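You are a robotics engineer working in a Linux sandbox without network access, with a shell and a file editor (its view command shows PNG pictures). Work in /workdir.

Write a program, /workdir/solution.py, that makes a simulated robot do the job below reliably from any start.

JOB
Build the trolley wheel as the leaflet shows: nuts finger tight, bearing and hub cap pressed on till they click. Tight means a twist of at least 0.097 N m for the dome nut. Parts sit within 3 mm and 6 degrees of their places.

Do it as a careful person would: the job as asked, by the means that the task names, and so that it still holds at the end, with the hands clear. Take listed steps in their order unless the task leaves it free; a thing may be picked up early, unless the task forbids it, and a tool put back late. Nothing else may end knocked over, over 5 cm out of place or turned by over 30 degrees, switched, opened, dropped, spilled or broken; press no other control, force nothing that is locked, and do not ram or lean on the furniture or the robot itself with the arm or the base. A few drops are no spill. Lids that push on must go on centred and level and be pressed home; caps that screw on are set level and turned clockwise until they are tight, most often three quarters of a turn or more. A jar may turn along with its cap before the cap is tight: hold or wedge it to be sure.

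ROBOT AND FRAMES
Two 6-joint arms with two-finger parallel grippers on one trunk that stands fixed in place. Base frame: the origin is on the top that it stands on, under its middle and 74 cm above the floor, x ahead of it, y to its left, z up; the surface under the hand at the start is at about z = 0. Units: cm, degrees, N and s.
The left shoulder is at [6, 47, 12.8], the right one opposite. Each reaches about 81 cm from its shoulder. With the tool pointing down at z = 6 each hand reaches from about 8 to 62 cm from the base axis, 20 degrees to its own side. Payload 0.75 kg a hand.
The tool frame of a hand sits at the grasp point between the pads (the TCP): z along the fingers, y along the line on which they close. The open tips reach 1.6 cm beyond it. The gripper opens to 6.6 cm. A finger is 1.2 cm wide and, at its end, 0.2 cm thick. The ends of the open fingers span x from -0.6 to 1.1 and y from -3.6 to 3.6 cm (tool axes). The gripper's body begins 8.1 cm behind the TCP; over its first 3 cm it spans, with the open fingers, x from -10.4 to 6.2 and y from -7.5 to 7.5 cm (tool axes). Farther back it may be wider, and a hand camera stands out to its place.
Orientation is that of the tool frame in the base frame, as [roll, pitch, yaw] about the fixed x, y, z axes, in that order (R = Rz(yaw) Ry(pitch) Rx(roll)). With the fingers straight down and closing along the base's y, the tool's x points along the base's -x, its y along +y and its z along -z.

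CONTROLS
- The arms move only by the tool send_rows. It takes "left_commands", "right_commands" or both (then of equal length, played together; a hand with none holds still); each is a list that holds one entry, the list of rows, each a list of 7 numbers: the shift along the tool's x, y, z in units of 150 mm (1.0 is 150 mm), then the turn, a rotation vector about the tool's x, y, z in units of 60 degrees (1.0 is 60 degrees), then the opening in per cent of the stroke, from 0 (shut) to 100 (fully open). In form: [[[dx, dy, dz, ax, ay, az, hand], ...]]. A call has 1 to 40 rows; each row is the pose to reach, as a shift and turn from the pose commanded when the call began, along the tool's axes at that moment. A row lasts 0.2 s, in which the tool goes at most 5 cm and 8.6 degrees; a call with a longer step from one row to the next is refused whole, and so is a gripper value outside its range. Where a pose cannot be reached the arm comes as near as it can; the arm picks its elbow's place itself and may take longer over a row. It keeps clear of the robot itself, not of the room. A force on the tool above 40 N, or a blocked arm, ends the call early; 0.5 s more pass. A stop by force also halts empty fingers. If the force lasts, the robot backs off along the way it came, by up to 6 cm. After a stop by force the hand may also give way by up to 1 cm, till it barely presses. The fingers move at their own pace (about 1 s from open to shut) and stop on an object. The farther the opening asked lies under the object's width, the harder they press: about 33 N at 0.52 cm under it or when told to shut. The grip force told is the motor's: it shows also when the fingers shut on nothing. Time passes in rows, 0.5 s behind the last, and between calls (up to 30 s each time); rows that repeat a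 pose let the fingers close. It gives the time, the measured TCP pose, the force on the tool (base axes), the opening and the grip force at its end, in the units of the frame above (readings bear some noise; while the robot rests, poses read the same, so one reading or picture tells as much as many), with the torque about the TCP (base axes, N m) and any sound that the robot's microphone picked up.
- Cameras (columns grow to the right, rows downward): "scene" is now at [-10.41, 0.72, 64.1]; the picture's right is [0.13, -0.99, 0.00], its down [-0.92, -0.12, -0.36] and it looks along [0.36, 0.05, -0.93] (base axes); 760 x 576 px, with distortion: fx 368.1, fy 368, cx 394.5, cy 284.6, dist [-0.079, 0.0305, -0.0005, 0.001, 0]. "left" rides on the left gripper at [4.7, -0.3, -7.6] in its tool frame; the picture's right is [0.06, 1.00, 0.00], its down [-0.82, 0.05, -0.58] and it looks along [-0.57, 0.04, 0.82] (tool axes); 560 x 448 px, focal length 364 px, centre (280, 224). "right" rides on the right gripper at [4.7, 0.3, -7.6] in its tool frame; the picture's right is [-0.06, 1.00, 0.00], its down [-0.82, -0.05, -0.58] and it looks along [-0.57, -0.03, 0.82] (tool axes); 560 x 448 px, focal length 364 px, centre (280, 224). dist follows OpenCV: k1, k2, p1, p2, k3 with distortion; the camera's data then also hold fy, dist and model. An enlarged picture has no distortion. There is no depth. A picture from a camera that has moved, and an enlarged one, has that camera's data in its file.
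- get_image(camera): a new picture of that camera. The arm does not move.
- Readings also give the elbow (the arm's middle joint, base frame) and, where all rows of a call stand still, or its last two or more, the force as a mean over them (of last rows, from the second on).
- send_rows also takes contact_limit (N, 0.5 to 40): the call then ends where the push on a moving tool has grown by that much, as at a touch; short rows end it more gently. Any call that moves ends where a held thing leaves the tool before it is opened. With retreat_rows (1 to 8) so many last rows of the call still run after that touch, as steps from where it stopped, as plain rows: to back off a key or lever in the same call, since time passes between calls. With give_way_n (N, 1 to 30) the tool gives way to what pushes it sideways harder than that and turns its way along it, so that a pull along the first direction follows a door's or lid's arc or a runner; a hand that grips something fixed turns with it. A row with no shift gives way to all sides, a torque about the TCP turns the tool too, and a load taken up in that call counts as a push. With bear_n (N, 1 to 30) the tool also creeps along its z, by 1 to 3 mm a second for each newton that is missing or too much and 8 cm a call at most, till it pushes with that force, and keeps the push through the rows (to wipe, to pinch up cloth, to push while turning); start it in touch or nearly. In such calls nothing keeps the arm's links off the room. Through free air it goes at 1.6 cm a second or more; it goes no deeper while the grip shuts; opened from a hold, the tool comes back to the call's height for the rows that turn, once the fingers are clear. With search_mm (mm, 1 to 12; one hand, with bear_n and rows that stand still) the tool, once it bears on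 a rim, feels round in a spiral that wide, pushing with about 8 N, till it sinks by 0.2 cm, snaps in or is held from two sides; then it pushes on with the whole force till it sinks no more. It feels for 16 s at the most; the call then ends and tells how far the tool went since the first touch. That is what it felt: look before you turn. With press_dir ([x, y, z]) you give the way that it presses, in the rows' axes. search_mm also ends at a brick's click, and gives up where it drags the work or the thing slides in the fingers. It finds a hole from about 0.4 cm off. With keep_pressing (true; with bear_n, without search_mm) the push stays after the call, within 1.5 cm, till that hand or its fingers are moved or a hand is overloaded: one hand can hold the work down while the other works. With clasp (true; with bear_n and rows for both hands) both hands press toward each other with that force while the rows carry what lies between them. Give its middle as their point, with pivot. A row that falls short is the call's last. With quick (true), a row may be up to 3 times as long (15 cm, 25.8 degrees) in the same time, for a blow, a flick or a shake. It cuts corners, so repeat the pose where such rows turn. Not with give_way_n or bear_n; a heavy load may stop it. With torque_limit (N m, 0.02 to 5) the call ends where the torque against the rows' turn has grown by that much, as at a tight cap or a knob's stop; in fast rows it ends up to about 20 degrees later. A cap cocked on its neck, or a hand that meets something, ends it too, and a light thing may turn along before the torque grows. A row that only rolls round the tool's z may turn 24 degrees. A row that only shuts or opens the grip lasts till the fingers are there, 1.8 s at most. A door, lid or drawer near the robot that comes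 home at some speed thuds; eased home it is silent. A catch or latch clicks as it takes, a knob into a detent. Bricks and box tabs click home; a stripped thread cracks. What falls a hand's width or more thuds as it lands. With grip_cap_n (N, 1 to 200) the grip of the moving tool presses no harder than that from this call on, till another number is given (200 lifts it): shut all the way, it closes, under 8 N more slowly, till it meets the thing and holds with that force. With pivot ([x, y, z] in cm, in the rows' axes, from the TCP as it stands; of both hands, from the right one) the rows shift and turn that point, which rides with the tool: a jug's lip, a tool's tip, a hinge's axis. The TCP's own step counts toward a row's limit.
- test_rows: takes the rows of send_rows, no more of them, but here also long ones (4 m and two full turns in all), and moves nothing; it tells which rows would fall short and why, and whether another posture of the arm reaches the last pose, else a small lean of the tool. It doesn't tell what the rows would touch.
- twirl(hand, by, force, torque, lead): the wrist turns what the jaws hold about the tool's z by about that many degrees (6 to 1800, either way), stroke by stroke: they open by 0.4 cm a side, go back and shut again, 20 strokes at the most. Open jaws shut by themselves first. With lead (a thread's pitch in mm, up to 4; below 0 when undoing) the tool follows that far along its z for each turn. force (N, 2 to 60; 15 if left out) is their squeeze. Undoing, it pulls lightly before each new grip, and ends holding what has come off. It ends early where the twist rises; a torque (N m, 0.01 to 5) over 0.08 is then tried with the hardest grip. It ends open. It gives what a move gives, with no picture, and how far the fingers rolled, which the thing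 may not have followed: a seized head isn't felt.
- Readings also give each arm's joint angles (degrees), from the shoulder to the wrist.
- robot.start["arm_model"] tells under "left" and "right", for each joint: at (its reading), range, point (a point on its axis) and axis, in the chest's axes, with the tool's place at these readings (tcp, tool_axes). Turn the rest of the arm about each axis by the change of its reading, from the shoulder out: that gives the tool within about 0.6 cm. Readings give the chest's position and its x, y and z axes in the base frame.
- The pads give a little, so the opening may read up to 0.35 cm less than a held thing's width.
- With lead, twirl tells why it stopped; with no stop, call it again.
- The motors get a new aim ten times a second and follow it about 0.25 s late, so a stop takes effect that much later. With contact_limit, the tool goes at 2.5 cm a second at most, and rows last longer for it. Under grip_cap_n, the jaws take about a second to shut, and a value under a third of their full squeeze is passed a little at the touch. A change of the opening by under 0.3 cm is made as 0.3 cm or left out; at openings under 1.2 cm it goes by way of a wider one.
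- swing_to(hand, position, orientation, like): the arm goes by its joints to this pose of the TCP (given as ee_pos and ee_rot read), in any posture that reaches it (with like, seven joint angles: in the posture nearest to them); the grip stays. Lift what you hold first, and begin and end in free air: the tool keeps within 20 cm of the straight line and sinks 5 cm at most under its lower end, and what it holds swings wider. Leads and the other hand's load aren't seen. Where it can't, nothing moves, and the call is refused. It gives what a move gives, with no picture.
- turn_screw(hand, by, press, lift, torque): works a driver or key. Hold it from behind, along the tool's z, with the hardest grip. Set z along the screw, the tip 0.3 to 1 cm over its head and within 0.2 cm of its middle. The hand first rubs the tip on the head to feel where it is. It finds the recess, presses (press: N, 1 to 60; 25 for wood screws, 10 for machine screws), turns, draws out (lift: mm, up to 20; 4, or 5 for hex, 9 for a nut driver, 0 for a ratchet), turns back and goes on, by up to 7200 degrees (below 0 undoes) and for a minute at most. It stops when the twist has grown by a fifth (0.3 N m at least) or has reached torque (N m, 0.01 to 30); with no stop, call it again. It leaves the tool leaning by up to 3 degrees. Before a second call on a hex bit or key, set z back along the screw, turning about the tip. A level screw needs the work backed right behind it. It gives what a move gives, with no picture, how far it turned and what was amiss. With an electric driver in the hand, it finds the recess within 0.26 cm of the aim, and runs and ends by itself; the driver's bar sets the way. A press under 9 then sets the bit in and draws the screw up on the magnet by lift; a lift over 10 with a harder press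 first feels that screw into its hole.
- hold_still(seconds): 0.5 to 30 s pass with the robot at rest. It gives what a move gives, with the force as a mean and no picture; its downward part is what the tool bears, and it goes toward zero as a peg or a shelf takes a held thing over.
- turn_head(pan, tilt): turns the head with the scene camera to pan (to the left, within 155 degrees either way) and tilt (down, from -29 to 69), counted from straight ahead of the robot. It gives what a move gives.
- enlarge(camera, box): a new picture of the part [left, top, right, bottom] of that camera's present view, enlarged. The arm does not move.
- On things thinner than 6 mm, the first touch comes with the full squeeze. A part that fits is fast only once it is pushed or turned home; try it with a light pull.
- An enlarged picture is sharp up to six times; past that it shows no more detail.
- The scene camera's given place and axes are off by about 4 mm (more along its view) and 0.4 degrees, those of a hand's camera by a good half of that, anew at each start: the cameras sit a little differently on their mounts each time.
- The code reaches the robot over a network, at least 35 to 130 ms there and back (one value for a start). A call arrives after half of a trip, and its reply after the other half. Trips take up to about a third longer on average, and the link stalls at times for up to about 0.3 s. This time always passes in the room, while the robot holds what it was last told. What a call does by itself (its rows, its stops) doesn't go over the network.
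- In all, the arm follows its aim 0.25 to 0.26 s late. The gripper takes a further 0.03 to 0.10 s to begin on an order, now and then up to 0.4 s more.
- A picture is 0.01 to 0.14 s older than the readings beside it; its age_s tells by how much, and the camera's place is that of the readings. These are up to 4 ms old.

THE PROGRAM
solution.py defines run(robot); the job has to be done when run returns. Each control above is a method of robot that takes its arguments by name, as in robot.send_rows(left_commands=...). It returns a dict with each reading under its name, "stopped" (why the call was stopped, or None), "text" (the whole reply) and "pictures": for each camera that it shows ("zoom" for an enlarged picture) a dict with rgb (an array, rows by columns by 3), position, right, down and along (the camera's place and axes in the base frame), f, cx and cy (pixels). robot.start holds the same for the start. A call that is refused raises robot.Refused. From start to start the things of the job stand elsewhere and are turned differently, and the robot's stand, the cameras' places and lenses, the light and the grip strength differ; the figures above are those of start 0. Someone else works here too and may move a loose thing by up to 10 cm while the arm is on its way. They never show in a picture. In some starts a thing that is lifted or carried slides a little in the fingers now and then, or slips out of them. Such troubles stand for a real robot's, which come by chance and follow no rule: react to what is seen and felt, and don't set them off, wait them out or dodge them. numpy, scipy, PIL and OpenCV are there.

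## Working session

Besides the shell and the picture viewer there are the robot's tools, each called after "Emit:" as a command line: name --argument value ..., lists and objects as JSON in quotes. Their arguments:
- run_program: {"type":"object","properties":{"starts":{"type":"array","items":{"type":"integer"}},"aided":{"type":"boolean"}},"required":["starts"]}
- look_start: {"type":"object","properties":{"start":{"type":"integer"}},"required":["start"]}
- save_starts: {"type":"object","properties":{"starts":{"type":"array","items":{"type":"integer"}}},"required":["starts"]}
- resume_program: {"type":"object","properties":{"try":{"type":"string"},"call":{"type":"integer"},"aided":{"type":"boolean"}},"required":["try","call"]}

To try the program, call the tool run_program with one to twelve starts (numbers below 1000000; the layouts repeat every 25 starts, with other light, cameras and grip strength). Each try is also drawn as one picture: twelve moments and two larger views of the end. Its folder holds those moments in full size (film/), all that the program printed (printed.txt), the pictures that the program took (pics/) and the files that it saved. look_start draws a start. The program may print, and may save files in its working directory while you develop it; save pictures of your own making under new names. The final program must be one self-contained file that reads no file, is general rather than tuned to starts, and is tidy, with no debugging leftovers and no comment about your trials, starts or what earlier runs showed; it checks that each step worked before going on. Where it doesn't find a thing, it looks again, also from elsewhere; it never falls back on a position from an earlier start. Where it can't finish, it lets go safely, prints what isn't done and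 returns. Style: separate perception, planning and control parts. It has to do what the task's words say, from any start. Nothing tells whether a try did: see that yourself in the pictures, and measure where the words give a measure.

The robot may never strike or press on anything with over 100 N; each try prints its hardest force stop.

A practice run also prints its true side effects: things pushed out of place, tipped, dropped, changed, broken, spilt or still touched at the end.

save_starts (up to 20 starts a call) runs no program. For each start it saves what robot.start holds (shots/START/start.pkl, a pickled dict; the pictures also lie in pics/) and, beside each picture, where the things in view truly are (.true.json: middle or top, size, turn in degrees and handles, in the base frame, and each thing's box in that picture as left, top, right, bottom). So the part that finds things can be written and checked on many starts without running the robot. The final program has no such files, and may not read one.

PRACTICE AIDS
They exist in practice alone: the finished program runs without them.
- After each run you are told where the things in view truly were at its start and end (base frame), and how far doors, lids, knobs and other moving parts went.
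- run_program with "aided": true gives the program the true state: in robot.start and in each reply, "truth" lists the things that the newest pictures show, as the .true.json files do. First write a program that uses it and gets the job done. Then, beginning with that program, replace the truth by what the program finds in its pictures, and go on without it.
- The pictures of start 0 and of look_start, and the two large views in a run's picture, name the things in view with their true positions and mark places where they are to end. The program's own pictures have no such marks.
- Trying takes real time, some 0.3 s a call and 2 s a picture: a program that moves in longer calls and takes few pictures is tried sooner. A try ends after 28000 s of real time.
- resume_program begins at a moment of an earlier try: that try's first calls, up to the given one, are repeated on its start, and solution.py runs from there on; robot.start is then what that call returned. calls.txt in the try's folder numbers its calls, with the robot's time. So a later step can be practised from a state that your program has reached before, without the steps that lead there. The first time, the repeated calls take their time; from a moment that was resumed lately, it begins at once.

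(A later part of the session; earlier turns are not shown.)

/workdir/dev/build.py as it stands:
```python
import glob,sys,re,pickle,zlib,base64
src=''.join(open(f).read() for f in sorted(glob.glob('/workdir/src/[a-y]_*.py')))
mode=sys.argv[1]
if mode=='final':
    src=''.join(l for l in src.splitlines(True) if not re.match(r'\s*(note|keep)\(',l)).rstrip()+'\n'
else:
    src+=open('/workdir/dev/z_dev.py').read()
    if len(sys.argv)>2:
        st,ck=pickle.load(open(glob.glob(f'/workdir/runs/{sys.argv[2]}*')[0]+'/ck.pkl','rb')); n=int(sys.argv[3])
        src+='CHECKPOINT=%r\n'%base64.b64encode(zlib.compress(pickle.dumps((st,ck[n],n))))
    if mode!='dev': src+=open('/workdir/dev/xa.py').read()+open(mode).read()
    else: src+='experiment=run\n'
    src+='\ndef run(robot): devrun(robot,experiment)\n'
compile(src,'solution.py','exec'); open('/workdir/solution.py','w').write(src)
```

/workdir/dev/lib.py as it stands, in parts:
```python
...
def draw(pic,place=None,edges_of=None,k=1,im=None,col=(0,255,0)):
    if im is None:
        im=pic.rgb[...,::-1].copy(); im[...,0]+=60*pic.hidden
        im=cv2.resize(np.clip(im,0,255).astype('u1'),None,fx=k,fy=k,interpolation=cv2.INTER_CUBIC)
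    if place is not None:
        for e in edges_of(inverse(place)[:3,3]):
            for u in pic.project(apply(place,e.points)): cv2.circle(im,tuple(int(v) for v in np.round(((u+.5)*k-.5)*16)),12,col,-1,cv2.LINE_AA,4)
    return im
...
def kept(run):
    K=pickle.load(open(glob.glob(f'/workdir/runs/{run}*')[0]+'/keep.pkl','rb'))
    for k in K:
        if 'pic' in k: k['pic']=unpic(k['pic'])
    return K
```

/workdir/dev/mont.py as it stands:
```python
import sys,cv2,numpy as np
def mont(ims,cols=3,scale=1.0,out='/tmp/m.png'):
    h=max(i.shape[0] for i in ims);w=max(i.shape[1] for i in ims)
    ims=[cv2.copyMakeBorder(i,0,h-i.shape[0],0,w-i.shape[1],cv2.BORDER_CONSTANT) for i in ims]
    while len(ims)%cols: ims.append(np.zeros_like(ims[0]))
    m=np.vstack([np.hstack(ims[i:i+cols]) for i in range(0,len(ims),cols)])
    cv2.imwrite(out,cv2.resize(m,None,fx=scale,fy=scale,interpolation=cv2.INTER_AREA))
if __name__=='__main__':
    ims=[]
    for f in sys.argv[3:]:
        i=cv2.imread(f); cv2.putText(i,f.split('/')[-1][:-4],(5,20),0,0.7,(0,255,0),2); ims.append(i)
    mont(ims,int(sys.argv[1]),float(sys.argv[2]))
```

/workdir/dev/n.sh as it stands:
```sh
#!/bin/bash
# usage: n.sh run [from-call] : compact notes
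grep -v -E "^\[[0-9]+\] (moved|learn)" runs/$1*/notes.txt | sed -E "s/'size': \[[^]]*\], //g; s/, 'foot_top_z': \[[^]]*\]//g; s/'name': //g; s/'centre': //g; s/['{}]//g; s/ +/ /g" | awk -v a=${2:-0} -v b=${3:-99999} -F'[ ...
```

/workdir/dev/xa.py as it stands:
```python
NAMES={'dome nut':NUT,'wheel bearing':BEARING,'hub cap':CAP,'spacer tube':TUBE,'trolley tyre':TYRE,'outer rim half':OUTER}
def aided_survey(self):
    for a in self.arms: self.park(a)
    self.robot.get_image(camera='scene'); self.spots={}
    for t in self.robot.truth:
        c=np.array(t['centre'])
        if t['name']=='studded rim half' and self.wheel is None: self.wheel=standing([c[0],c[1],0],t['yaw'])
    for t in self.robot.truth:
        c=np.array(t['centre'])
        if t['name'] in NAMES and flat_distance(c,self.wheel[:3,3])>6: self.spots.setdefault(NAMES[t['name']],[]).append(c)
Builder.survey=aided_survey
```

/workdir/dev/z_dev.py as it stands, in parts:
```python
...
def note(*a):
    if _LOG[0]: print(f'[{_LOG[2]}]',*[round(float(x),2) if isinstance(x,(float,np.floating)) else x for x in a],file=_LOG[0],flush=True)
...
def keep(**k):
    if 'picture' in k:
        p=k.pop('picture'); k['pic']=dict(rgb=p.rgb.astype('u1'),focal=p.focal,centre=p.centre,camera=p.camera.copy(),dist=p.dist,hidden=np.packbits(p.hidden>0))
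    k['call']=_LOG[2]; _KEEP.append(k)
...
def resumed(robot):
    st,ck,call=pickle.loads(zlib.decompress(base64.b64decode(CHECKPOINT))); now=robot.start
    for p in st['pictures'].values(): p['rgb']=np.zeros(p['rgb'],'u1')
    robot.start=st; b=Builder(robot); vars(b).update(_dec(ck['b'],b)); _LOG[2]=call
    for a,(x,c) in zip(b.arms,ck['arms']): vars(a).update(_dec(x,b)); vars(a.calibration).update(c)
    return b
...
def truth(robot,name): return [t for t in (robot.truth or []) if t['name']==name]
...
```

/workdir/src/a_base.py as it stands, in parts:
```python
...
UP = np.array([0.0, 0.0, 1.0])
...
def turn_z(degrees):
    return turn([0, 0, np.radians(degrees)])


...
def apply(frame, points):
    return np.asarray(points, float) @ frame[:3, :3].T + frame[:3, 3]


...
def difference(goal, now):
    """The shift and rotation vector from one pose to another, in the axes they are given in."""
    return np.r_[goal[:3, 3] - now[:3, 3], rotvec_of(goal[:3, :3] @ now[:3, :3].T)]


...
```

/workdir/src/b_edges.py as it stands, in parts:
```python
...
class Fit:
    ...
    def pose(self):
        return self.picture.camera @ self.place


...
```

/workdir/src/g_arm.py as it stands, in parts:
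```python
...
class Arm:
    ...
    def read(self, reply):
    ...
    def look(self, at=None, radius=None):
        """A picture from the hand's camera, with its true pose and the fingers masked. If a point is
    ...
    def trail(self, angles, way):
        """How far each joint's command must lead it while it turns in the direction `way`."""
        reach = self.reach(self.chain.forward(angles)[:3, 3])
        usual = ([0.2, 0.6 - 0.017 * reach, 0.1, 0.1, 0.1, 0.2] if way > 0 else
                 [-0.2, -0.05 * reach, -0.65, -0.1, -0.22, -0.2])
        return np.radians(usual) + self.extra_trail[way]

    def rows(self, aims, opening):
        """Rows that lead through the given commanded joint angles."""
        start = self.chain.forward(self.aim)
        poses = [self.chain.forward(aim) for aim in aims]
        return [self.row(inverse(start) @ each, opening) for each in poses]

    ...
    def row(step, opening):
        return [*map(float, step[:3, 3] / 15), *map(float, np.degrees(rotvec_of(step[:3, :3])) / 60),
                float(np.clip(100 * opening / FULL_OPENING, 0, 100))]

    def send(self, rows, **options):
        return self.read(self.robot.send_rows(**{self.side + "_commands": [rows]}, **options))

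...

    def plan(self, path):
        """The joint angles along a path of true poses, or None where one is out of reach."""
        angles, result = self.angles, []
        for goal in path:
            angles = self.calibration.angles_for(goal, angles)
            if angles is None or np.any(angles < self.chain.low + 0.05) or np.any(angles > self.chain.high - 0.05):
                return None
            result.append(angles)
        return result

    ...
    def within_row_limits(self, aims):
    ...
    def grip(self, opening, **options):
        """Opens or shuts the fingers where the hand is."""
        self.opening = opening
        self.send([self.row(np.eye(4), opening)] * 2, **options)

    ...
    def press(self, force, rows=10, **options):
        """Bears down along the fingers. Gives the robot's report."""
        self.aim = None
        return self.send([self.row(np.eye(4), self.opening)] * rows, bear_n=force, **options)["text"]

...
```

```bash
cd /workdir; for s in 0 2 9; do echo == $s; W=420 dev/n.sh 012_start$s 60 | grep -v -E "chose|locate|watched|\] \[trolley"; done
```

```text
== 0
[89] grabbed outer half [0.31 0.1 4.43] 3.37
[105] outer down 2.6 [-0.05 0.07 0.06 0. 0. 0. ] [-0.4, 1.4, 2.5]
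[106] outer down 1.0 [-0.01 0.14 0.35 0.01 0. 0. ] [-2.0, 2.8, 6.0]
[107] TEXT send_rows bear_n: 6, search_mm: 3 [the right tool went since the first touch: [0.06, -0.02, -1.2], stopped in row 10 (right hand): it sank and bears again, or is held from two sides; the commanded pose is now the measured one]
[107] searched [ 0.07 0.12 0.15 0. -0. -0. ]
[126] grabbed dome nut [ 0. -0.02 1.89] 1.22
[130] held [0.01 0.02 1.98] [ 0.23 -0.62] 1.22
[143] nut down [-0.05 -0.01 -0.36 -0. 0. -0. ] [-0.2, 2.5, 14.5]
[144] [dome nut, [5.2, -18.9, 0.9], yaw: -51.0, tilt: 0, dome nut, [3.8, -15.4, 0.9], yaw: -106.0, tilt: 0, dome nut, [3.8, -25.2, 0.9], yaw: -83.0, tilt: 0, dome nut, [18.7, -9.9, 6.7], yaw: -107.0, tilt: 0] [studded rim half, [17.5, -6.2, 3.0], yaw: -72.0, tilt: 0]
[145] TEXT twirl hand: right, by: 900, force: 15, torque: 0.15, lead: 1.25 [fingers rolled: 190.0, strokes: 3, stopped: the grip shut on nothing]
[145] twirled [ 0.36 -0.23 -0.29 -0. -0.02 -1.93] 0.0
[146] [dome nut, [5.2, -18.9, 0.9], yaw: -51.0, tilt: 0, dome nut, [3.8, -15.4, 0.9], yaw: -106.0, tilt: 0, dome nut, [3.8, -25.2, 0.9], yaw: -83.0, tilt: 0, dome nut, [17.7, -9.2, 6.7], yaw: 77.0, tilt: 0] [studded rim half, [16.5, -5.5, 3.0], yaw: -72.0, tilt: 0]
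[147] TEXT twirl hand: right, by: 900, force: 15, torque: 0.15, lead: 1.25 [fingers rolled: 0.0, strokes: 0, stopped: the jaws are shut, and hold nothing]
[147] twirled [ 0.36 -0.23 -0.29 -0. -0.02 -1.93] 0.0
[148] [dome nut, [5.2, -18.9, 0.9], yaw: -51.0, tilt: 0, dome nut, [3.8, -15.4, 0.9], yaw: -106.0, tilt: 0, dome nut, [3.8, -25.2, 0.9], yaw: -83.0, tilt: 0, dome nut, [17.7, -9.2, 6.7], yaw: 77.0, tilt: 0] [studded rim half, [16.5, -5.5, 3.0], yaw: -72.0, tilt: 0]
[149] real 264.63 cpu 11.04
== 2
[73] grabbed outer half [0.25 0.07 4.41] 3.37
[101] outer down 2.6 [ 0.04 0.05 -0.31 0. 0. -0. ] [2.0, 4.3, 3.4]
[102] outer down 1.0 [-0. -0.03 0.11 0. -0. 0. ] [1.6, 2.1, 2.9]
[103] outer down 0.0 [-0.01 0.07 0.11 0. -0. 0. ] [-1.8, -6.4, 2.3]
[122] TEXT send_rows ["right hand out of reach, approached as far as the arm can: row 3 (row 3: the arm would meet the robots body; short by 0.4 cm and 0.0 degrees)"]
[122] stopped None 0]]
[122] FAILURE the right arm was stopped: it fell short
[131] TEXT send_rows ["right hand out of reach, approached as far as the arm can: row 1 (row 1: the arm would meet the robots body; short by 1.4 cm and 0.0 degrees)"]
[131] stopped None 0]]
[131] FAILURE the right arm was stopped: it fell short
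[140] TEXT send_rows ["right hand out of reach, approached as far as the arm can: row 1 (row 1: the arm would meet the robots body; short by 1.5 cm and 0.0 degrees)"]
[140] stopped None 0]]
[140] FAILURE the right arm was stopped: it fell short
[140] Traceback (most recent call last):
 File "solution.py", line 1356, in devrun
 try: f(spy)
 ~^^^^^
 File "solution.py", line 1375, in experiment
 b.make_room(); b.attempt(b.fit_tyre); b.attempt(b.fit_outer_half); b.attempt(b.fit_nut,0)
 ~~~~~~~~~^^^^^^^^^^^^^
 File "solution.py", line 1192, in attempt
 raise Failure("gave up")
<run_path>.Failure: gave up

[140] real 193.99 cpu 12.02
== 9
[85] grabbed outer half [0.31 0.06 4.47] 3.33
[106] outer down 2.6 [-0.01 0.02 0.05 0. 0. -0. ] [0.6, 3.0, 3.7]
[107] outer down 1.0 [-0.05 0.08 0.15 0.01 0. 0. ] [1.0, 4.8, 4.5]
[108] outer down 0.0 [-0.03 0.05 0.12 0. 0. 0. ] [0.2, 4.0, 4.4]
[128] grabbed dome nut [0.02 0.04 1.86] 1.21
[132] FAILURE the dome nut does not sit in the fingers as it should
[144] grabbed dome nut [0.02 0.01 1.8 ] 1.21
[148] FAILURE the dome nut does not sit in the fingers as it should
[160] grabbed dome nut [-0.01 0.03 1.85] 1.19
[164] held [-0.17 0. 1.81] [ 0.76 -0.09] 1.19
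[165] FAILURE the wheel is not where it was
[165] Traceback (most recent call last):
 File "solution.py", line 1356, in devrun
 try: f(spy)
 ~^^^^^
 File "solution.py", line 1375, in experiment
 b.make_room(); b.attempt(b.fit_tyre); b.attempt(b.fit_outer_half); b.attempt(b.fit_nut,0)
 ~~~~~~~~~^^^^^^^^^^^^^
 File "solution.py", line 1192, in attempt
 raise Failure("gave up")
<run_path>.Failure: gave up

[165] real 226.21 cpu 12.74
```

```bash
cd /workdir && dev/n.sh 012_start9 128 | grep -E "locate|held"; cat > /tmp/a.py <<'E'
import sys,json; sys.path.insert(0,'dev')
from lib import *
K=kept('012_start0'); ims=[]
for k in K:
    if k['call'] in (130,131,144,146): ims.append(draw(k['pic'],k.get('place'),globals().get(k.get('kind'))))
for k in kept('012_start9'):
    if k['call'] in (132,148,164,165): ims.append(draw(k['pic'],k.get('place'),globals().get(k.get('kind'))))
mont(ims,4,.85)
E
python3 /tmp/a.py
```

```text
[132] locate dome nut 0.37 0.33 16 [17.2 -5.37 14.16] -34.07 0.53
[135] locate dome nut 0.6 0.58 37 [ 6.78 -25.54 -0.56] -29.39 0.0
[138] locate dome nut 0.6 0.73 45 [ 6.81 -25.62 0.18] -29.34 0.09
[148] locate dome nut 0.35 0.39 15 [16.97 -5.96 13.97] -45.01 1.7
[151] locate dome nut 0.72 0.7 44 [ 9.74 -22.5 0.18] -32.42 0.05
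[154] locate dome nut 0.72 0.78 49 [ 9.72 -22.51 0.1 ] -32.46 0.07
[164] locate dome nut 0.34 0.89 25 [16.75 -5.71 13.86] -45.24 0.39
[164] held [-0.17 0. 1.81] [ 0.76 -0.09] 1.19
[165] locate wheel 0.4 0.28 49 [18.85 -3.58 -0.63] -33.04 2.1
```

View /tmp/m.png

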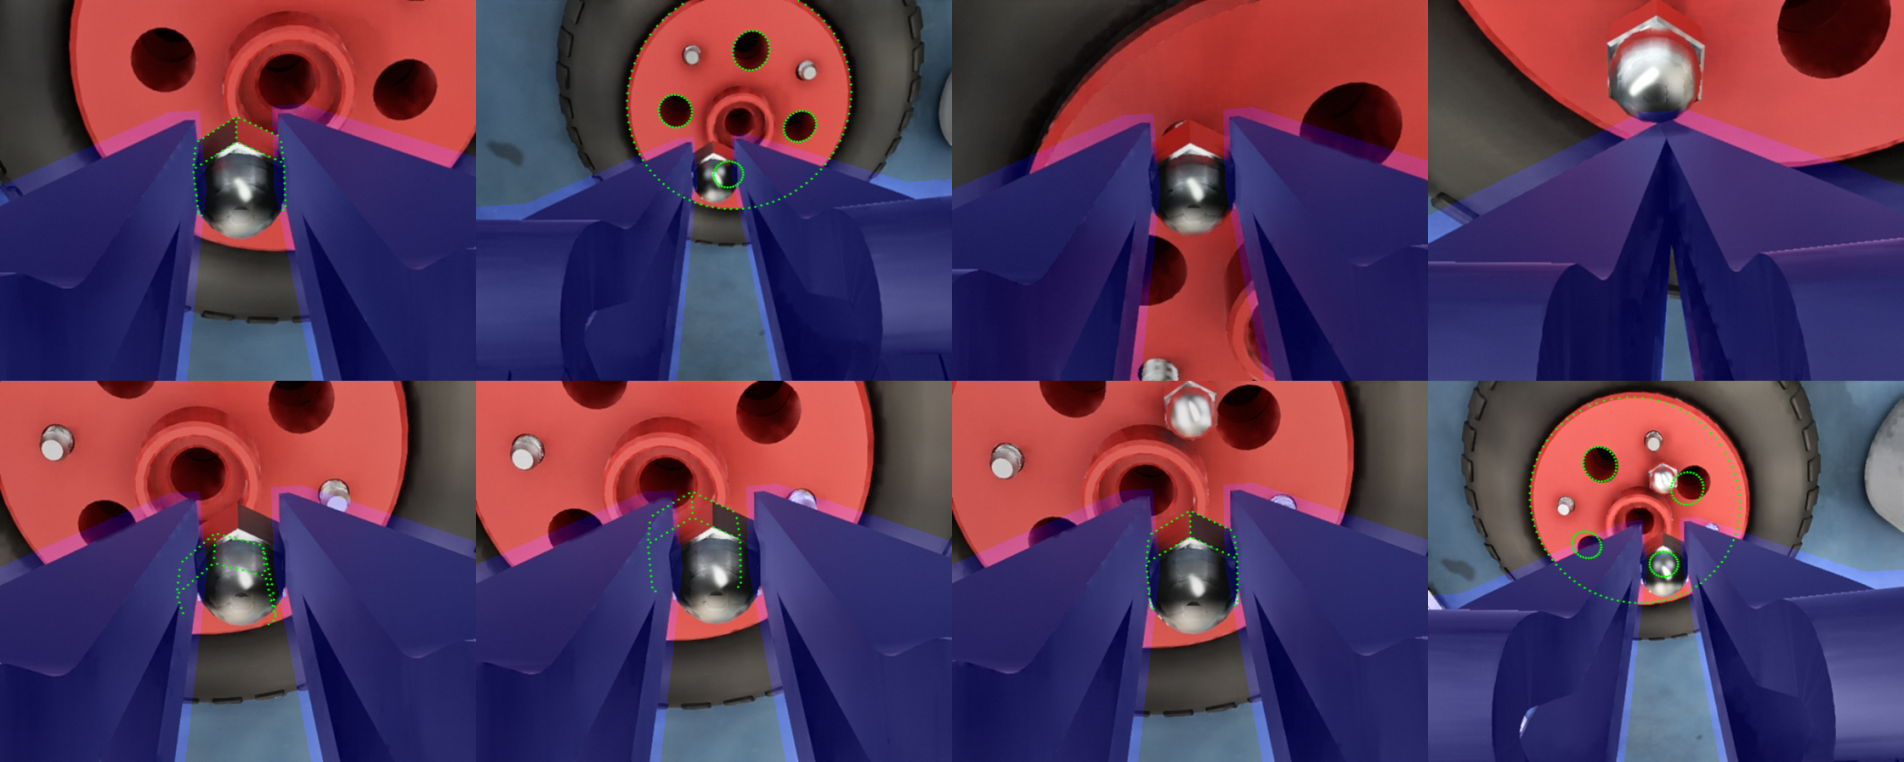

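```bash
cd /workdir && cat > dev/x4.py <<'E'
def state(b,a,tag,t0,pic=True):
    if pic: keep(picture=a.look(apply(a.tool,UP),2.5),tag='nut on')
    n=[t for t in truth(b.robot,'dome nut') if t['centre'][2]>3]; w=truth(b.robot,'studded rim half')
    d=difference(a.tool,t0)
    note(tag,d[:3],np.degrees(d[3:]),'w',a.width,'F',a.reply[a.side+'_force'],'T',a.reply[a.side+'_wrist_torque'][2],[(t['centre'],t['yaw'],t['tilt']) for t in n+w])
def roll(a,deg,lead=0.125,**o):
    n=int(np.ceil(abs(deg)/20)); return a.send([a.row(pose(UP*lead*deg/360*k/n,turn_z(deg*k/n)),a.opening) for k in list(range(1,n+1))+[n]],**o)
def experiment(robot):
    b=resumed(robot); a=b.arms[1]; a.read(robot.hold_still(seconds=.5)); t0=a.tool
    state(b,a,'start',t0)
    for i in range(2): roll(a,60); state(b,a,'fwd',t0)
    for j in range(3):
        a.grip(2.1); state(b,a,'open',t0)
        roll(a,-240,0); state(b,a,'back',t0)
        a.grip(0); state(b,a,'shut',t0)
        for i in range(2): roll(a,120); state(b,a,'fwd',t0)
E
python3 dev/build.py dev/x4.py 012_start0 143
```

```text
(no output)
```

Emit:
resume_program --try "012_start0" --call 143 --aided true

```text
start 0: the program ran to its end; ended at 256 s after 36 calls; force stops 0; side effects: trolley nut3 is still touched; picture: runs/013_start0/film.png
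truly, at the start (base frame, cm): studded rim half middle [14.0, -4.4, 3.0], turned -72.0 degrees; trolley tyre middle [15.8, 26.0, 2.5], turned -75.0 degrees; outer rim half middle [26.3, -23.2, 2.0], turned -21.0 degrees; spacer tube middle [20.7, -36.3, 3.4], turned -108.0 degrees; dome nut middle [5.2, -18.9, 0.9], turned -51.0 degrees; dome nut middle [3.8, -15.4, 0.9], turned -106.0 degrees; dome nut middle [3.8, -25.2, 0.9], turned -83.0 degrees; dome nut middle [12.8, -28.2, 0.9], turned -91.0 degrees; wheel bearing middle [9.8, -22.6, 0.4], turned -104.0 degrees; hub cap middle [9.8, -33.7, 0.7], turned -110.0 degrees; peg block middle [20.7, -36.3, 1.2], turned -108.0 degrees
truly, at the end (base frame, cm): studded rim half middle [17.5, -6.4, 3.0], turned -73.0 degrees; trolley tyre middle [17.6, -6.4, 2.6], turned -53.0 degrees; outer rim half middle [17.6, -6.4, 4.6], turned 17.0 degrees; spacer tube middle [20.7, -36.3, 3.4], turned -108.0 degrees; dome nut middle [5.2, -18.9, 0.9], turned -51.0 degrees; dome nut middle [3.8, -15.4, 0.9], turned -106.0 degrees; dome nut middle [3.8, -25.2, 0.9], turned -83.0 degrees; dome nut middle [18.7, -10.1, 6.5], turned 134.0 degrees; wheel bearing middle [9.8, -22.6, 0.4], turned -104.0 degrees; hub cap middle [9.8, -33.7, 0.7], turned -110.0 degrees; peg block middle [20.7, -36.3, 1.2], turned -108.0 degrees; leaflet middle [49.1, 4.0, 13.3], turned -79.0 degrees
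```

```bash
cd /workdir; ls runs | tail -1; dev/n.sh 013
```

```text
013_start0
[145] start [ 0.01 -0.01 0. ] [ 0.13 -0.13 -0.04] w 1.22 F [0.6, 3.3, 14.0] T -0.06 [([18.7, -9.9, 6.7], -107.0, 0), ([17.5, -6.2, 3.0], -72.0, 0)]
[147] fwd [-0.03 0.05 -0.02] [ 0.18 0.02 -59.15] w 1.22 F [-2.0, -1.0, 13.3] T 0.0 [([18.7, -9.9, 6.7], -166.0, 0), ([17.5, -6.2, 3.0], -72.0, 0)]
[149] fwd [-0.02 0.12 -0.04] [ 0.11 0.23 -119.25] w 1.22 F [-0.9, -1.4, 6.6] T -0.01 [([18.7, -9.9, 6.7], 134.0, 0), ([17.5, -6.2, 3.0], -72.0, 0)]
[151] open [-0.01 0.1 -0.29] [ -0.18 -0.03 -119.51] w 2.11 F [0.2, 2.2, 5.0] T -0.02 [([18.7, -9.9, 6.7], 134.0, 0), ([17.5, -6.2, 3.0], -72.0, 0)]
[153] back [ 0.06 -0.11 -0.52] [ -0.07 0.11 120.2 ] w 2.11 F [-2.4, -5.2, -0.5] T 0.01 [([18.7, -9.9, 6.7], 134.0, 0), ([17.5, -6.2, 3.0], -72.0, 0)]
[155] shut [ 0.01 -0.13 -0.53] [ 0.1 0.18 120.2 ] w 1.22 F [-2.2, -6.5, 0.0] T -0.03 [([18.8, -10.1, 6.7], 133.0, 0), ([17.6, -6.4, 3.0], -72.0, 0)]
[157] fwd [ 0.03 -0.15 -0.56] [-0.16 -0.18 0.54] w 1.22 F [-0.5, -3.2, -0.4] T 0.02 [([18.7, -10.2, 6.7], 14.0, 0), ([17.6, -6.4, 3.0], -73.0, 0)]
[159] fwd [ 0.03 -0.2 -0.62] [ -0.27 -0.68 -119.43] w 1.22 F [0.0, -4.3, 2.1] T 0.05 [([18.7, -10.1, 6.6], -107.0, 0), ([17.6, -6.4, 3.0], -73.0, 0)]
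[161] open [ 0.04 -0.1 -0.62] [ -0.18 -0.44 -119.52] w 2.11 F [0.8, 2.1, 4.1] T -0.07 [([18.7, -10.1, 6.6], -107.0, 0), ([17.6, -6.4, 3.0], -73.0, 0)]
[163] back [ 0.06 -0.08 -0.64] [ 0.08 0.01 120.21] w 2.11 F [0.7, 2.0, 2.2] T -0.02 [([18.7, -10.1, 6.6], -107.0, 0), ([17.6, -6.4, 3.0], -73.0, 0)]
[165] shut [ 0.06 -0.1 -0.64] [ 0.18 0.09 120.27] w 1.22 F [-1.6, -1.9, 0.4] T 0.04 [([18.7, -10.1, 6.6], -106.0, 0), ([17.6, -6.4, 3.0], -73.0, 0)]
[167] fwd [ 0.06 -0.16 -0.7 ] [-0.18 -0.1 0.51] w 1.22 F [0.2, -0.8, 3.3] T 0.01 [([18.7, -10.1, 6.6], 134.0, 0), ([17.6, -6.4, 3.0], -72.0, 0)]
[169] fwd [-0.04 -0.13 -0.73] [ -0.4 -0.4 -119.38] w 1.22 F [-0.6, -0.8, 0.7] T 0.01 [([18.7, -10.1, 6.5], 14.0, 0), ([17.6, -6.4, 3.0], -73.0, 0)]
[171] open [ 0.02 -0.12 -0.74] [ -0.23 -0.5 -119.57] w 2.11 F [-1.5, -4.1, 1.0] T -0.04 [([18.7, -10.1, 6.5], 14.0, 0), ([17.6, -6.4, 3.0], -73.0, 0)]
[173] back [ 0.04 -0.08 -0.75] [ 0.01 0.17 120.21] w 2.11 F [-0.2, -1.7, 0.5] T -0.02 [([18.7, -10.1, 6.5], 14.0, 0), ([17.6, -6.4, 3.0], -73.0, 0)]
[175] shut [ 0.04 -0.1 -0.75] [ 0.08 0.27 120.27] w 1.22 F [-1.7, -6.5, -0.4] T 0.05 [([18.7, -10.1, 6.5], 14.0, 0), ([17.6, -6.4, 3.0], -73.0, 0)]
[177] fwd [-0. -0.18 -0.82] [-0.34 -0.11 0.72] w 1.22 F [-1.5, -5.0, 0.0] T 0.12 [([18.7, -10.1, 6.5], -105.0, 0), ([17.5, -6.4, 3.0], -73.0, 0)]
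[179] fwd [-0.04 -0.15 -0.84] [ -0.52 -0.44 -119.55] w 1.22 F [-0.7, -2.5, 0.3] T -0.04 [([18.7, -10.1, 6.5], 134.0, 0), ([17.5, -6.4, 3.0], -73.0, 0)]
[179] real 62.35 cpu 0.61
```

```bash
cd /workdir
python3 - <<'E'
p='/workdir/src/g_arm.py'; s=open(p).read()
s=s.replace('''    def plan(self, path):''','''    def relax(self):
        """Moves the command to the middle of the joints' play, so that the hand stays and presses on nothing."""
        aims = self.within_row_limits([self.angles + (self.trail(self.angles, 1) + self.trail(self.angles, -1)) / 2])
        self.send(self.rows(aims, self.opening))
        self.aim = aims[-1]

    def plan(self, path):''')
open(p,'w').write(s)
E
head -7 dev/x4.py > /tmp/h; cat /tmp/h > dev/x4.py; cat >> dev/x4.py <<'E'
def rollq(a,deg,step,**o):
    n=int(np.ceil(abs(deg)/step)); return a.send([a.row(pose(UP*0.125*deg/360*k/n,turn_z(deg*k/n)),a.opening) for k in list(range(1,n+1))+[n]],**o)
def experiment(robot):
    b=resumed(robot); a=b.arms[1]; a.read(robot.hold_still(seconds=.5)); t0=a.tool
    a.relax(); state(b,a,'start',t0,0)
    roll(a,120); state(b,a,'fwd',t0,0)
    for j in range(10):
        a.grip(2.1); roll(a,-240,0); a.grip(0); state(b,a,'shut',t0,0)
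        r=roll(a,240,torque_limit=0.06); state(b,a,'fwd',t0,j%3==0)
        if r['stopped']: break
    state(b,a,'stop',t0); note(truth(robot,'dome nut')[-1])
    for lim in (0.1,0.15,0.2,0.3):
        rollq(a,30,1.5,torque_limit=lim); state(b,a,'lim',t0)
    for i in range(8):
        rollq(a,3,1.5); state(b,a,'step',t0)
E
python3 dev/build.py dev/x4.py 012_start0 143
```

```text
(no output)
```

Emit:
resume_program --try "012_start0" --call 143 --aided true

```text
start 0: the program ran to its end; ended at 339 s after 63 calls; force stops 0; side effects: trolley nut3 is still touched; picture: runs/014_start0/film.png
truly, at the start (base frame, cm): studded rim half middle [14.0, -4.4, 3.0], turned -72.0 degrees; trolley tyre middle [15.8, 26.0, 2.5], turned -75.0 degrees; outer rim half middle [26.3, -23.2, 2.0], turned -21.0 degrees; spacer tube middle [20.7, -36.3, 3.4], turned -108.0 degrees; dome nut middle [5.2, -18.9, 0.9], turned -51.0 degrees; dome nut middle [3.8, -15.4, 0.9], turned -106.0 degrees; dome nut middle [3.8, -25.2, 0.9], turned -83.0 degrees; dome nut middle [12.8, -28.2, 0.9], turned -91.0 degrees; wheel bearing middle [9.8, -22.6, 0.4], turned -104.0 degrees; hub cap middle [9.8, -33.7, 0.7], turned -110.0 degrees; peg block middle [20.7, -36.3, 1.2], turned -108.0 degrees
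truly, at the end (base frame, cm): studded rim half middle [23.7, -8.4, 3.0], turned -148.0 degrees; trolley tyre middle [23.7, -8.4, 2.6], turned -128.0 degrees; outer rim half middle [23.8, -8.4, 4.6], turned -58.0 degrees; spacer tube middle [20.7, -36.3, 3.4], turned -108.0 degrees; dome nut middle [5.2, -18.9, 0.9], turned -51.0 degrees; dome nut middle [3.8, -15.4, 0.9], turned -106.0 degrees; dome nut middle [3.8, -25.2, 0.9], turned -83.0 degrees; dome nut middle [20.4, -10.4, 6.1], turned -49.0 degrees; wheel bearing middle [9.8, -22.6, 0.4], turned -104.0 degrees; hub cap middle [9.8, -33.7, 0.7], turned -110.0 degrees; peg block middle [20.7, -36.3, 1.2], turned -108.0 degrees; leaflet middle [49.1, 4.0, 13.3], turned -79.0 degrees
```

```bash
cd /workdir && dev/n.sh 014
```

```text
[145] start [-0. 0. 0.01] [0. 0. 0.] w 1.22 F [1.0, 5.2, 2.4] T 0.0 [([18.7, -9.9, 6.7], -107.0, 0), ([17.5, -6.2, 3.0], -72.0, 0)]
[146] fwd [-0.06 0.02 -0.01] [ -0.14 -0.1 -119.9 ] w 1.22 F [0.4, -0.8, -3.9] T 0.04 [([18.7, -10.0, 6.7], 133.0, 0), ([17.5, -6.3, 3.0], -72.0, 0)]
[149] shut [ 0.02 0.04 -0.02] [ -0.04 0.02 120.02] w 1.22 F [0.2, 0.7, 0.2] T -0.01 [([18.7, -9.9, 6.7], 133.0, 0), ([17.5, -6.2, 3.0], -72.0, 0)]
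[151] fwd [-0.06 0.04 -0.05] [ -0.14 -0.01 -119.48] w 1.22 F [-1.8, -2.6, 0.5] T 0.04 [([18.7, -10.0, 6.7], -106.0, 0), ([17.5, -6.3, 3.0], -73.0, 0)]
[154] shut [-0.05 0. -0.07] [ 0.23 0.1 120.12] w 1.22 F [1.3, 4.6, 0.7] T 0.02 [([18.7, -9.9, 6.6], -106.0, 0), ([17.5, -6.2, 3.0], -73.0, 0)]
[155] fwd [-0.06 -0.02 -0.1 ] [ -0.12 -0.07 -119.51] w 1.22 F [0.4, 2.6, 0.0] T 0.01 [([18.6, -10.0, 6.6], 14.0, 0), ([17.5, -6.3, 3.0], -73.0, 0)]
[158] shut [-0.06 -0. -0.1 ] [ 0.22 0.11 120.02] w 1.22 F [0.7, 4.3, 1.0] T 0.01 [([18.7, -10.0, 6.5], 14.0, 0), ([17.5, -6.2, 3.0], -73.0, 0)]
[159] fwd [-0.08 0.01 -0.12] [ -0.02 -0.07 -119.82] w 1.22 F [0.6, 1.9, 0.0] T 0.05 [([18.6, -9.9, 6.5], 134.0, 0), ([17.5, -6.2, 3.0], -73.0, 0)]
[162] shut [ 0.01 0.02 -0.1 ] [ 0.12 -0.14 119.91] w 1.22 F [-0.2, 0.6, -0.2] T 0.01 [([18.6, -9.9, 6.5], 134.0, 0), ([17.5, -6.2, 3.0], -73.0, 0)]
[164] fwd [-0.09 0.05 -0.17] [ -0.01 0.12 -119.37] w 1.22 F [-2.1, -4.4, -0.1] T 0.13 [([18.7, -10.0, 6.4], -105.0, 0), ([17.5, -6.2, 3.0], -73.0, 0)]
[167] shut [-0.03 0.01 -0.16] [ 0.21 -0.06 119.91] w 1.22 F [-0.4, -2.1, -1.1] T -0.01 [([18.7, -10.0, 6.4], -105.0, 0), ([17.5, -6.2, 3.0], -73.0, 0)]
[168] fwd [-0.02 -0.03 -0.23] [ 0.11 -0.02 -119.63] w 1.22 F [1.7, 3.1, 0.0] T -0.03 [([18.7, -10.0, 6.3], 15.0, 0), ([17.5, -6.2, 3.0], -73.0, 0)]
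[171] shut [-0.01 -0.04 -0.24] [ -0.07 -0.13 119.79] w 1.22 F [1.7, 4.8, 2.5] T 0.0 [([18.7, -10.0, 6.3], 15.0, 0), ([17.5, -6.2, 3.0], -73.0, 0)]
[172] fwd [-0.05 -0.03 -0.28] [ 0.09 0.11 -119.44] w 1.22 F [-0.6, -3.9, -1.2] T 0.11 [([18.7, -10.0, 6.2], 135.0, 0), ([17.5, -6.2, 3.0], -73.0, 0)]
[175] shut [ 0.01 -0.01 -0.28] [ 0.2 -0.23 119.89] w 1.22 F [-1.5, -4.2, -0.8] T 0.01 [([18.7, -10.0, 6.2], 135.0, 0), ([17.5, -6.2, 3.0], -73.0, 0)]
[177] fwd [-0.06 0.05 -0.37] [ 0.13 0.21 -119.92] w 1.22 F [0.3, -3.2, 0.4] T 0.01 [([18.7, -10.0, 6.1], -106.0, 0), ([17.6, -6.2, 3.0], -73.0, 0)]
[180] shut [ 0.03 0.02 -0.35] [ 0.1 -0.31 119.78] w 1.22 F [-0.5, -2.2, -0.4] T 0.01 [([18.7, -9.9, 6.1], -106.0, 0), ([17.6, -6.2, 3.0], -73.0, 0)]
[181] TEXT send_rows torque_limit: 0.06 [stopped in row 13 (right hand): the torque grew by the amount asked; the commanded pose is now the measured one]
[181] fwd [-0.06 0.06 -0.42] [ 0.34 -0.03 -108.55] w 1.22 F [1.2, 0.7, -0.1] T -0.05 [([18.7, -9.9, 6.1], 25.0, 0), ([18.4, -6.0, 3.0], -87.0, 0)]
[182] stop [-0.07 0.04 -0.43] [ 0.32 0.01 -108.2 ] w 1.22 F [1.2, 0.7, -0.1] T -0.05 [([18.7, -9.9, 6.1], 26.0, 0), ([18.4, -6.0, 3.0], -87.0, 0)]
[182] dome nut, [18.7, -9.9, 6.1], yaw: 26.0, tilt: 0
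[183] TEXT send_rows torque_limit: 0.1 [stopped in row 7 (right hand): the torque grew by the amount asked; the commanded pose is now the measured one]
[184] lim [-0.09 0.06 -0.44] [ 0.38 -0.1 -116.77] w 1.22 F [-0.1, 2.3, 0.8] T -0.09 [([18.6, -9.9, 6.1], 19.0, 0), ([18.4, -6.0, 3.0], -87.0, 0)]
[185] TEXT send_rows torque_limit: 0.15 [stopped in row 7 (right hand): the torque grew by the amount asked; the commanded pose is now the measured one]
[186] lim [-0.18 0.11 -0.43] [ 0.51 -0.08 -124.33] w 1.22 F [0.4, 0.9, 0.0] T -0.07 [([18.6, -9.9, 6.1], 12.0, 0), ([18.7, -6.0, 3.0], -93.0, 0)]
[188] lim [-0.3 0.19 -0.44] [ 0.6 0.16 -153.04] w 1.22 F [0.7, 4.7, 1.8] T 0.24 [([18.4, -9.8, 6.1], -16.0, 0), ([20.3, -6.3, 3.0], -118.0, 0)]
[189] TEXT send_rows torque_limit: 0.3 [right hand out of reach, approached as far as the arm can: row 18 (row 18: joint 6 at its end (1 is at the shoulder); short by 0.2 cm and 3.0 degrees)]
[190] lim [-0.27 0.17 -0.42] [ -0.51 0.82 -176.56] w 1.22 F [-3.6, -3.1, -1.0] T 0.2 [([18.5, -9.8, 6.1], -39.0, 0), ([21.4, -7.3, 3.0], -139.0, 0)]
[192] step [-0.07 0.11 -0.43] [ -1.86 1.26 -177.9 ] w 1.22 F [-3.8, -1.2, 0.1] T 0.14 [([18.6, -9.8, 6.1], -40.0, 0), ([21.6, -7.4, 3.0], -141.0, 0)]
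[193] TEXT send_rows [right hand out of reach, approached as far as the arm can: row 3 (row 3: joint 6 at its end (1 is at the shoulder); short by 0.3 cm and 2.0 degrees)]
[194] step [ 0.23 0.01 -0.43] [ -2.44 1.45 -178.85] w 1.22 F [-2.8, -3.3, -0.4] T 0.13 [([18.9, -10.0, 6.1], -41.0, 0), ([22.0, -7.5, 3.0], -142.0, 0)]
[196] step [ 0.56 -0.08 -0.41] [ 3.89 -2.05 179.65] w 1.22 F [-5.0, -5.1, 0.0] T 0.11 [([19.2, -10.0, 6.1], -43.0, 0), ([22.4, -7.7, 3.0], -143.0, 0)]
[198] step [ 0.79 -0.15 -0.41] [ 4.77 -2.32 178.65] w 1.22 F [-4.3, -3.9, -0.2] T 0.16 [([19.4, -10.1, 6.1], -44.0, 0), ([22.6, -7.8, 3.0], -144.0, 0)]
[200] step [ 1.09 -0.26 -0.4 ] [ 5.67 -2.71 177.52] w 1.22 F [-0.9, 3.2, 0.6] T 0.23 [([19.7, -10.2, 6.1], -45.0, 0), ([22.9, -8.0, 3.0], -145.0, 0)]
[202] step [ 1.39 -0.33 -0.36] [ 7.13 -3.42 175.79] w 1.22 F [-1.6, 2.5, -0.3] T 0.13 [([20.0, -10.3, 6.1], -47.0, 0), ([23.3, -8.1, 3.0], -147.0, 0)]
[204] step [ 1.64 -0.37 -0.34] [ 8.03 -3.81 174.85] w 1.22 F [-4.0, -2.8, -0.6] T 0.12 [([20.2, -10.3, 6.1], -48.0, 0), ([23.5, -8.2, 3.0], -148.0, 0)]
[206] step [ 1.89 -0.48 -0.3 ] [ 8.81 -4.07 173.83] w 1.22 F [-3.7, -4.4, 0.4] T 0.13 [([20.4, -10.4, 6.1], -49.0, 1), ([23.7, -8.4, 3.0], -148.0, 1)]
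[206] real 257.51 cpu 0.73
```

```bash
cd /workdir && ls && ls src dev && wc -l src/*
```

```text
dev
pics
runs
shots
solution.py
src
start0
dev:
base0.py
build.py
e1.py
e2.py
e3.py
e4.py
e5.py
fing.py
g1.py
geo.py
hough.py
lib.py
mont.py
n.sh
x1.py
x2.py
x3.py
x4.py
xa.py
xh.py
z_dev.py

src:
a_base.py
b_edges.py
c_parts.py
d_find.py
e_hand.py
f_kin.py
g_arm.py
h_room.py
j_build.py
   99 src/a_base.py
  236 src/b_edges.py
  131 src/c_parts.py
   63 src/d_find.py
   96 src/e_hand.py
   45 src/f_kin.py
  281 src/g_arm.py
   37 src/h_room.py
  319 src/j_build.py
 1307 total
```

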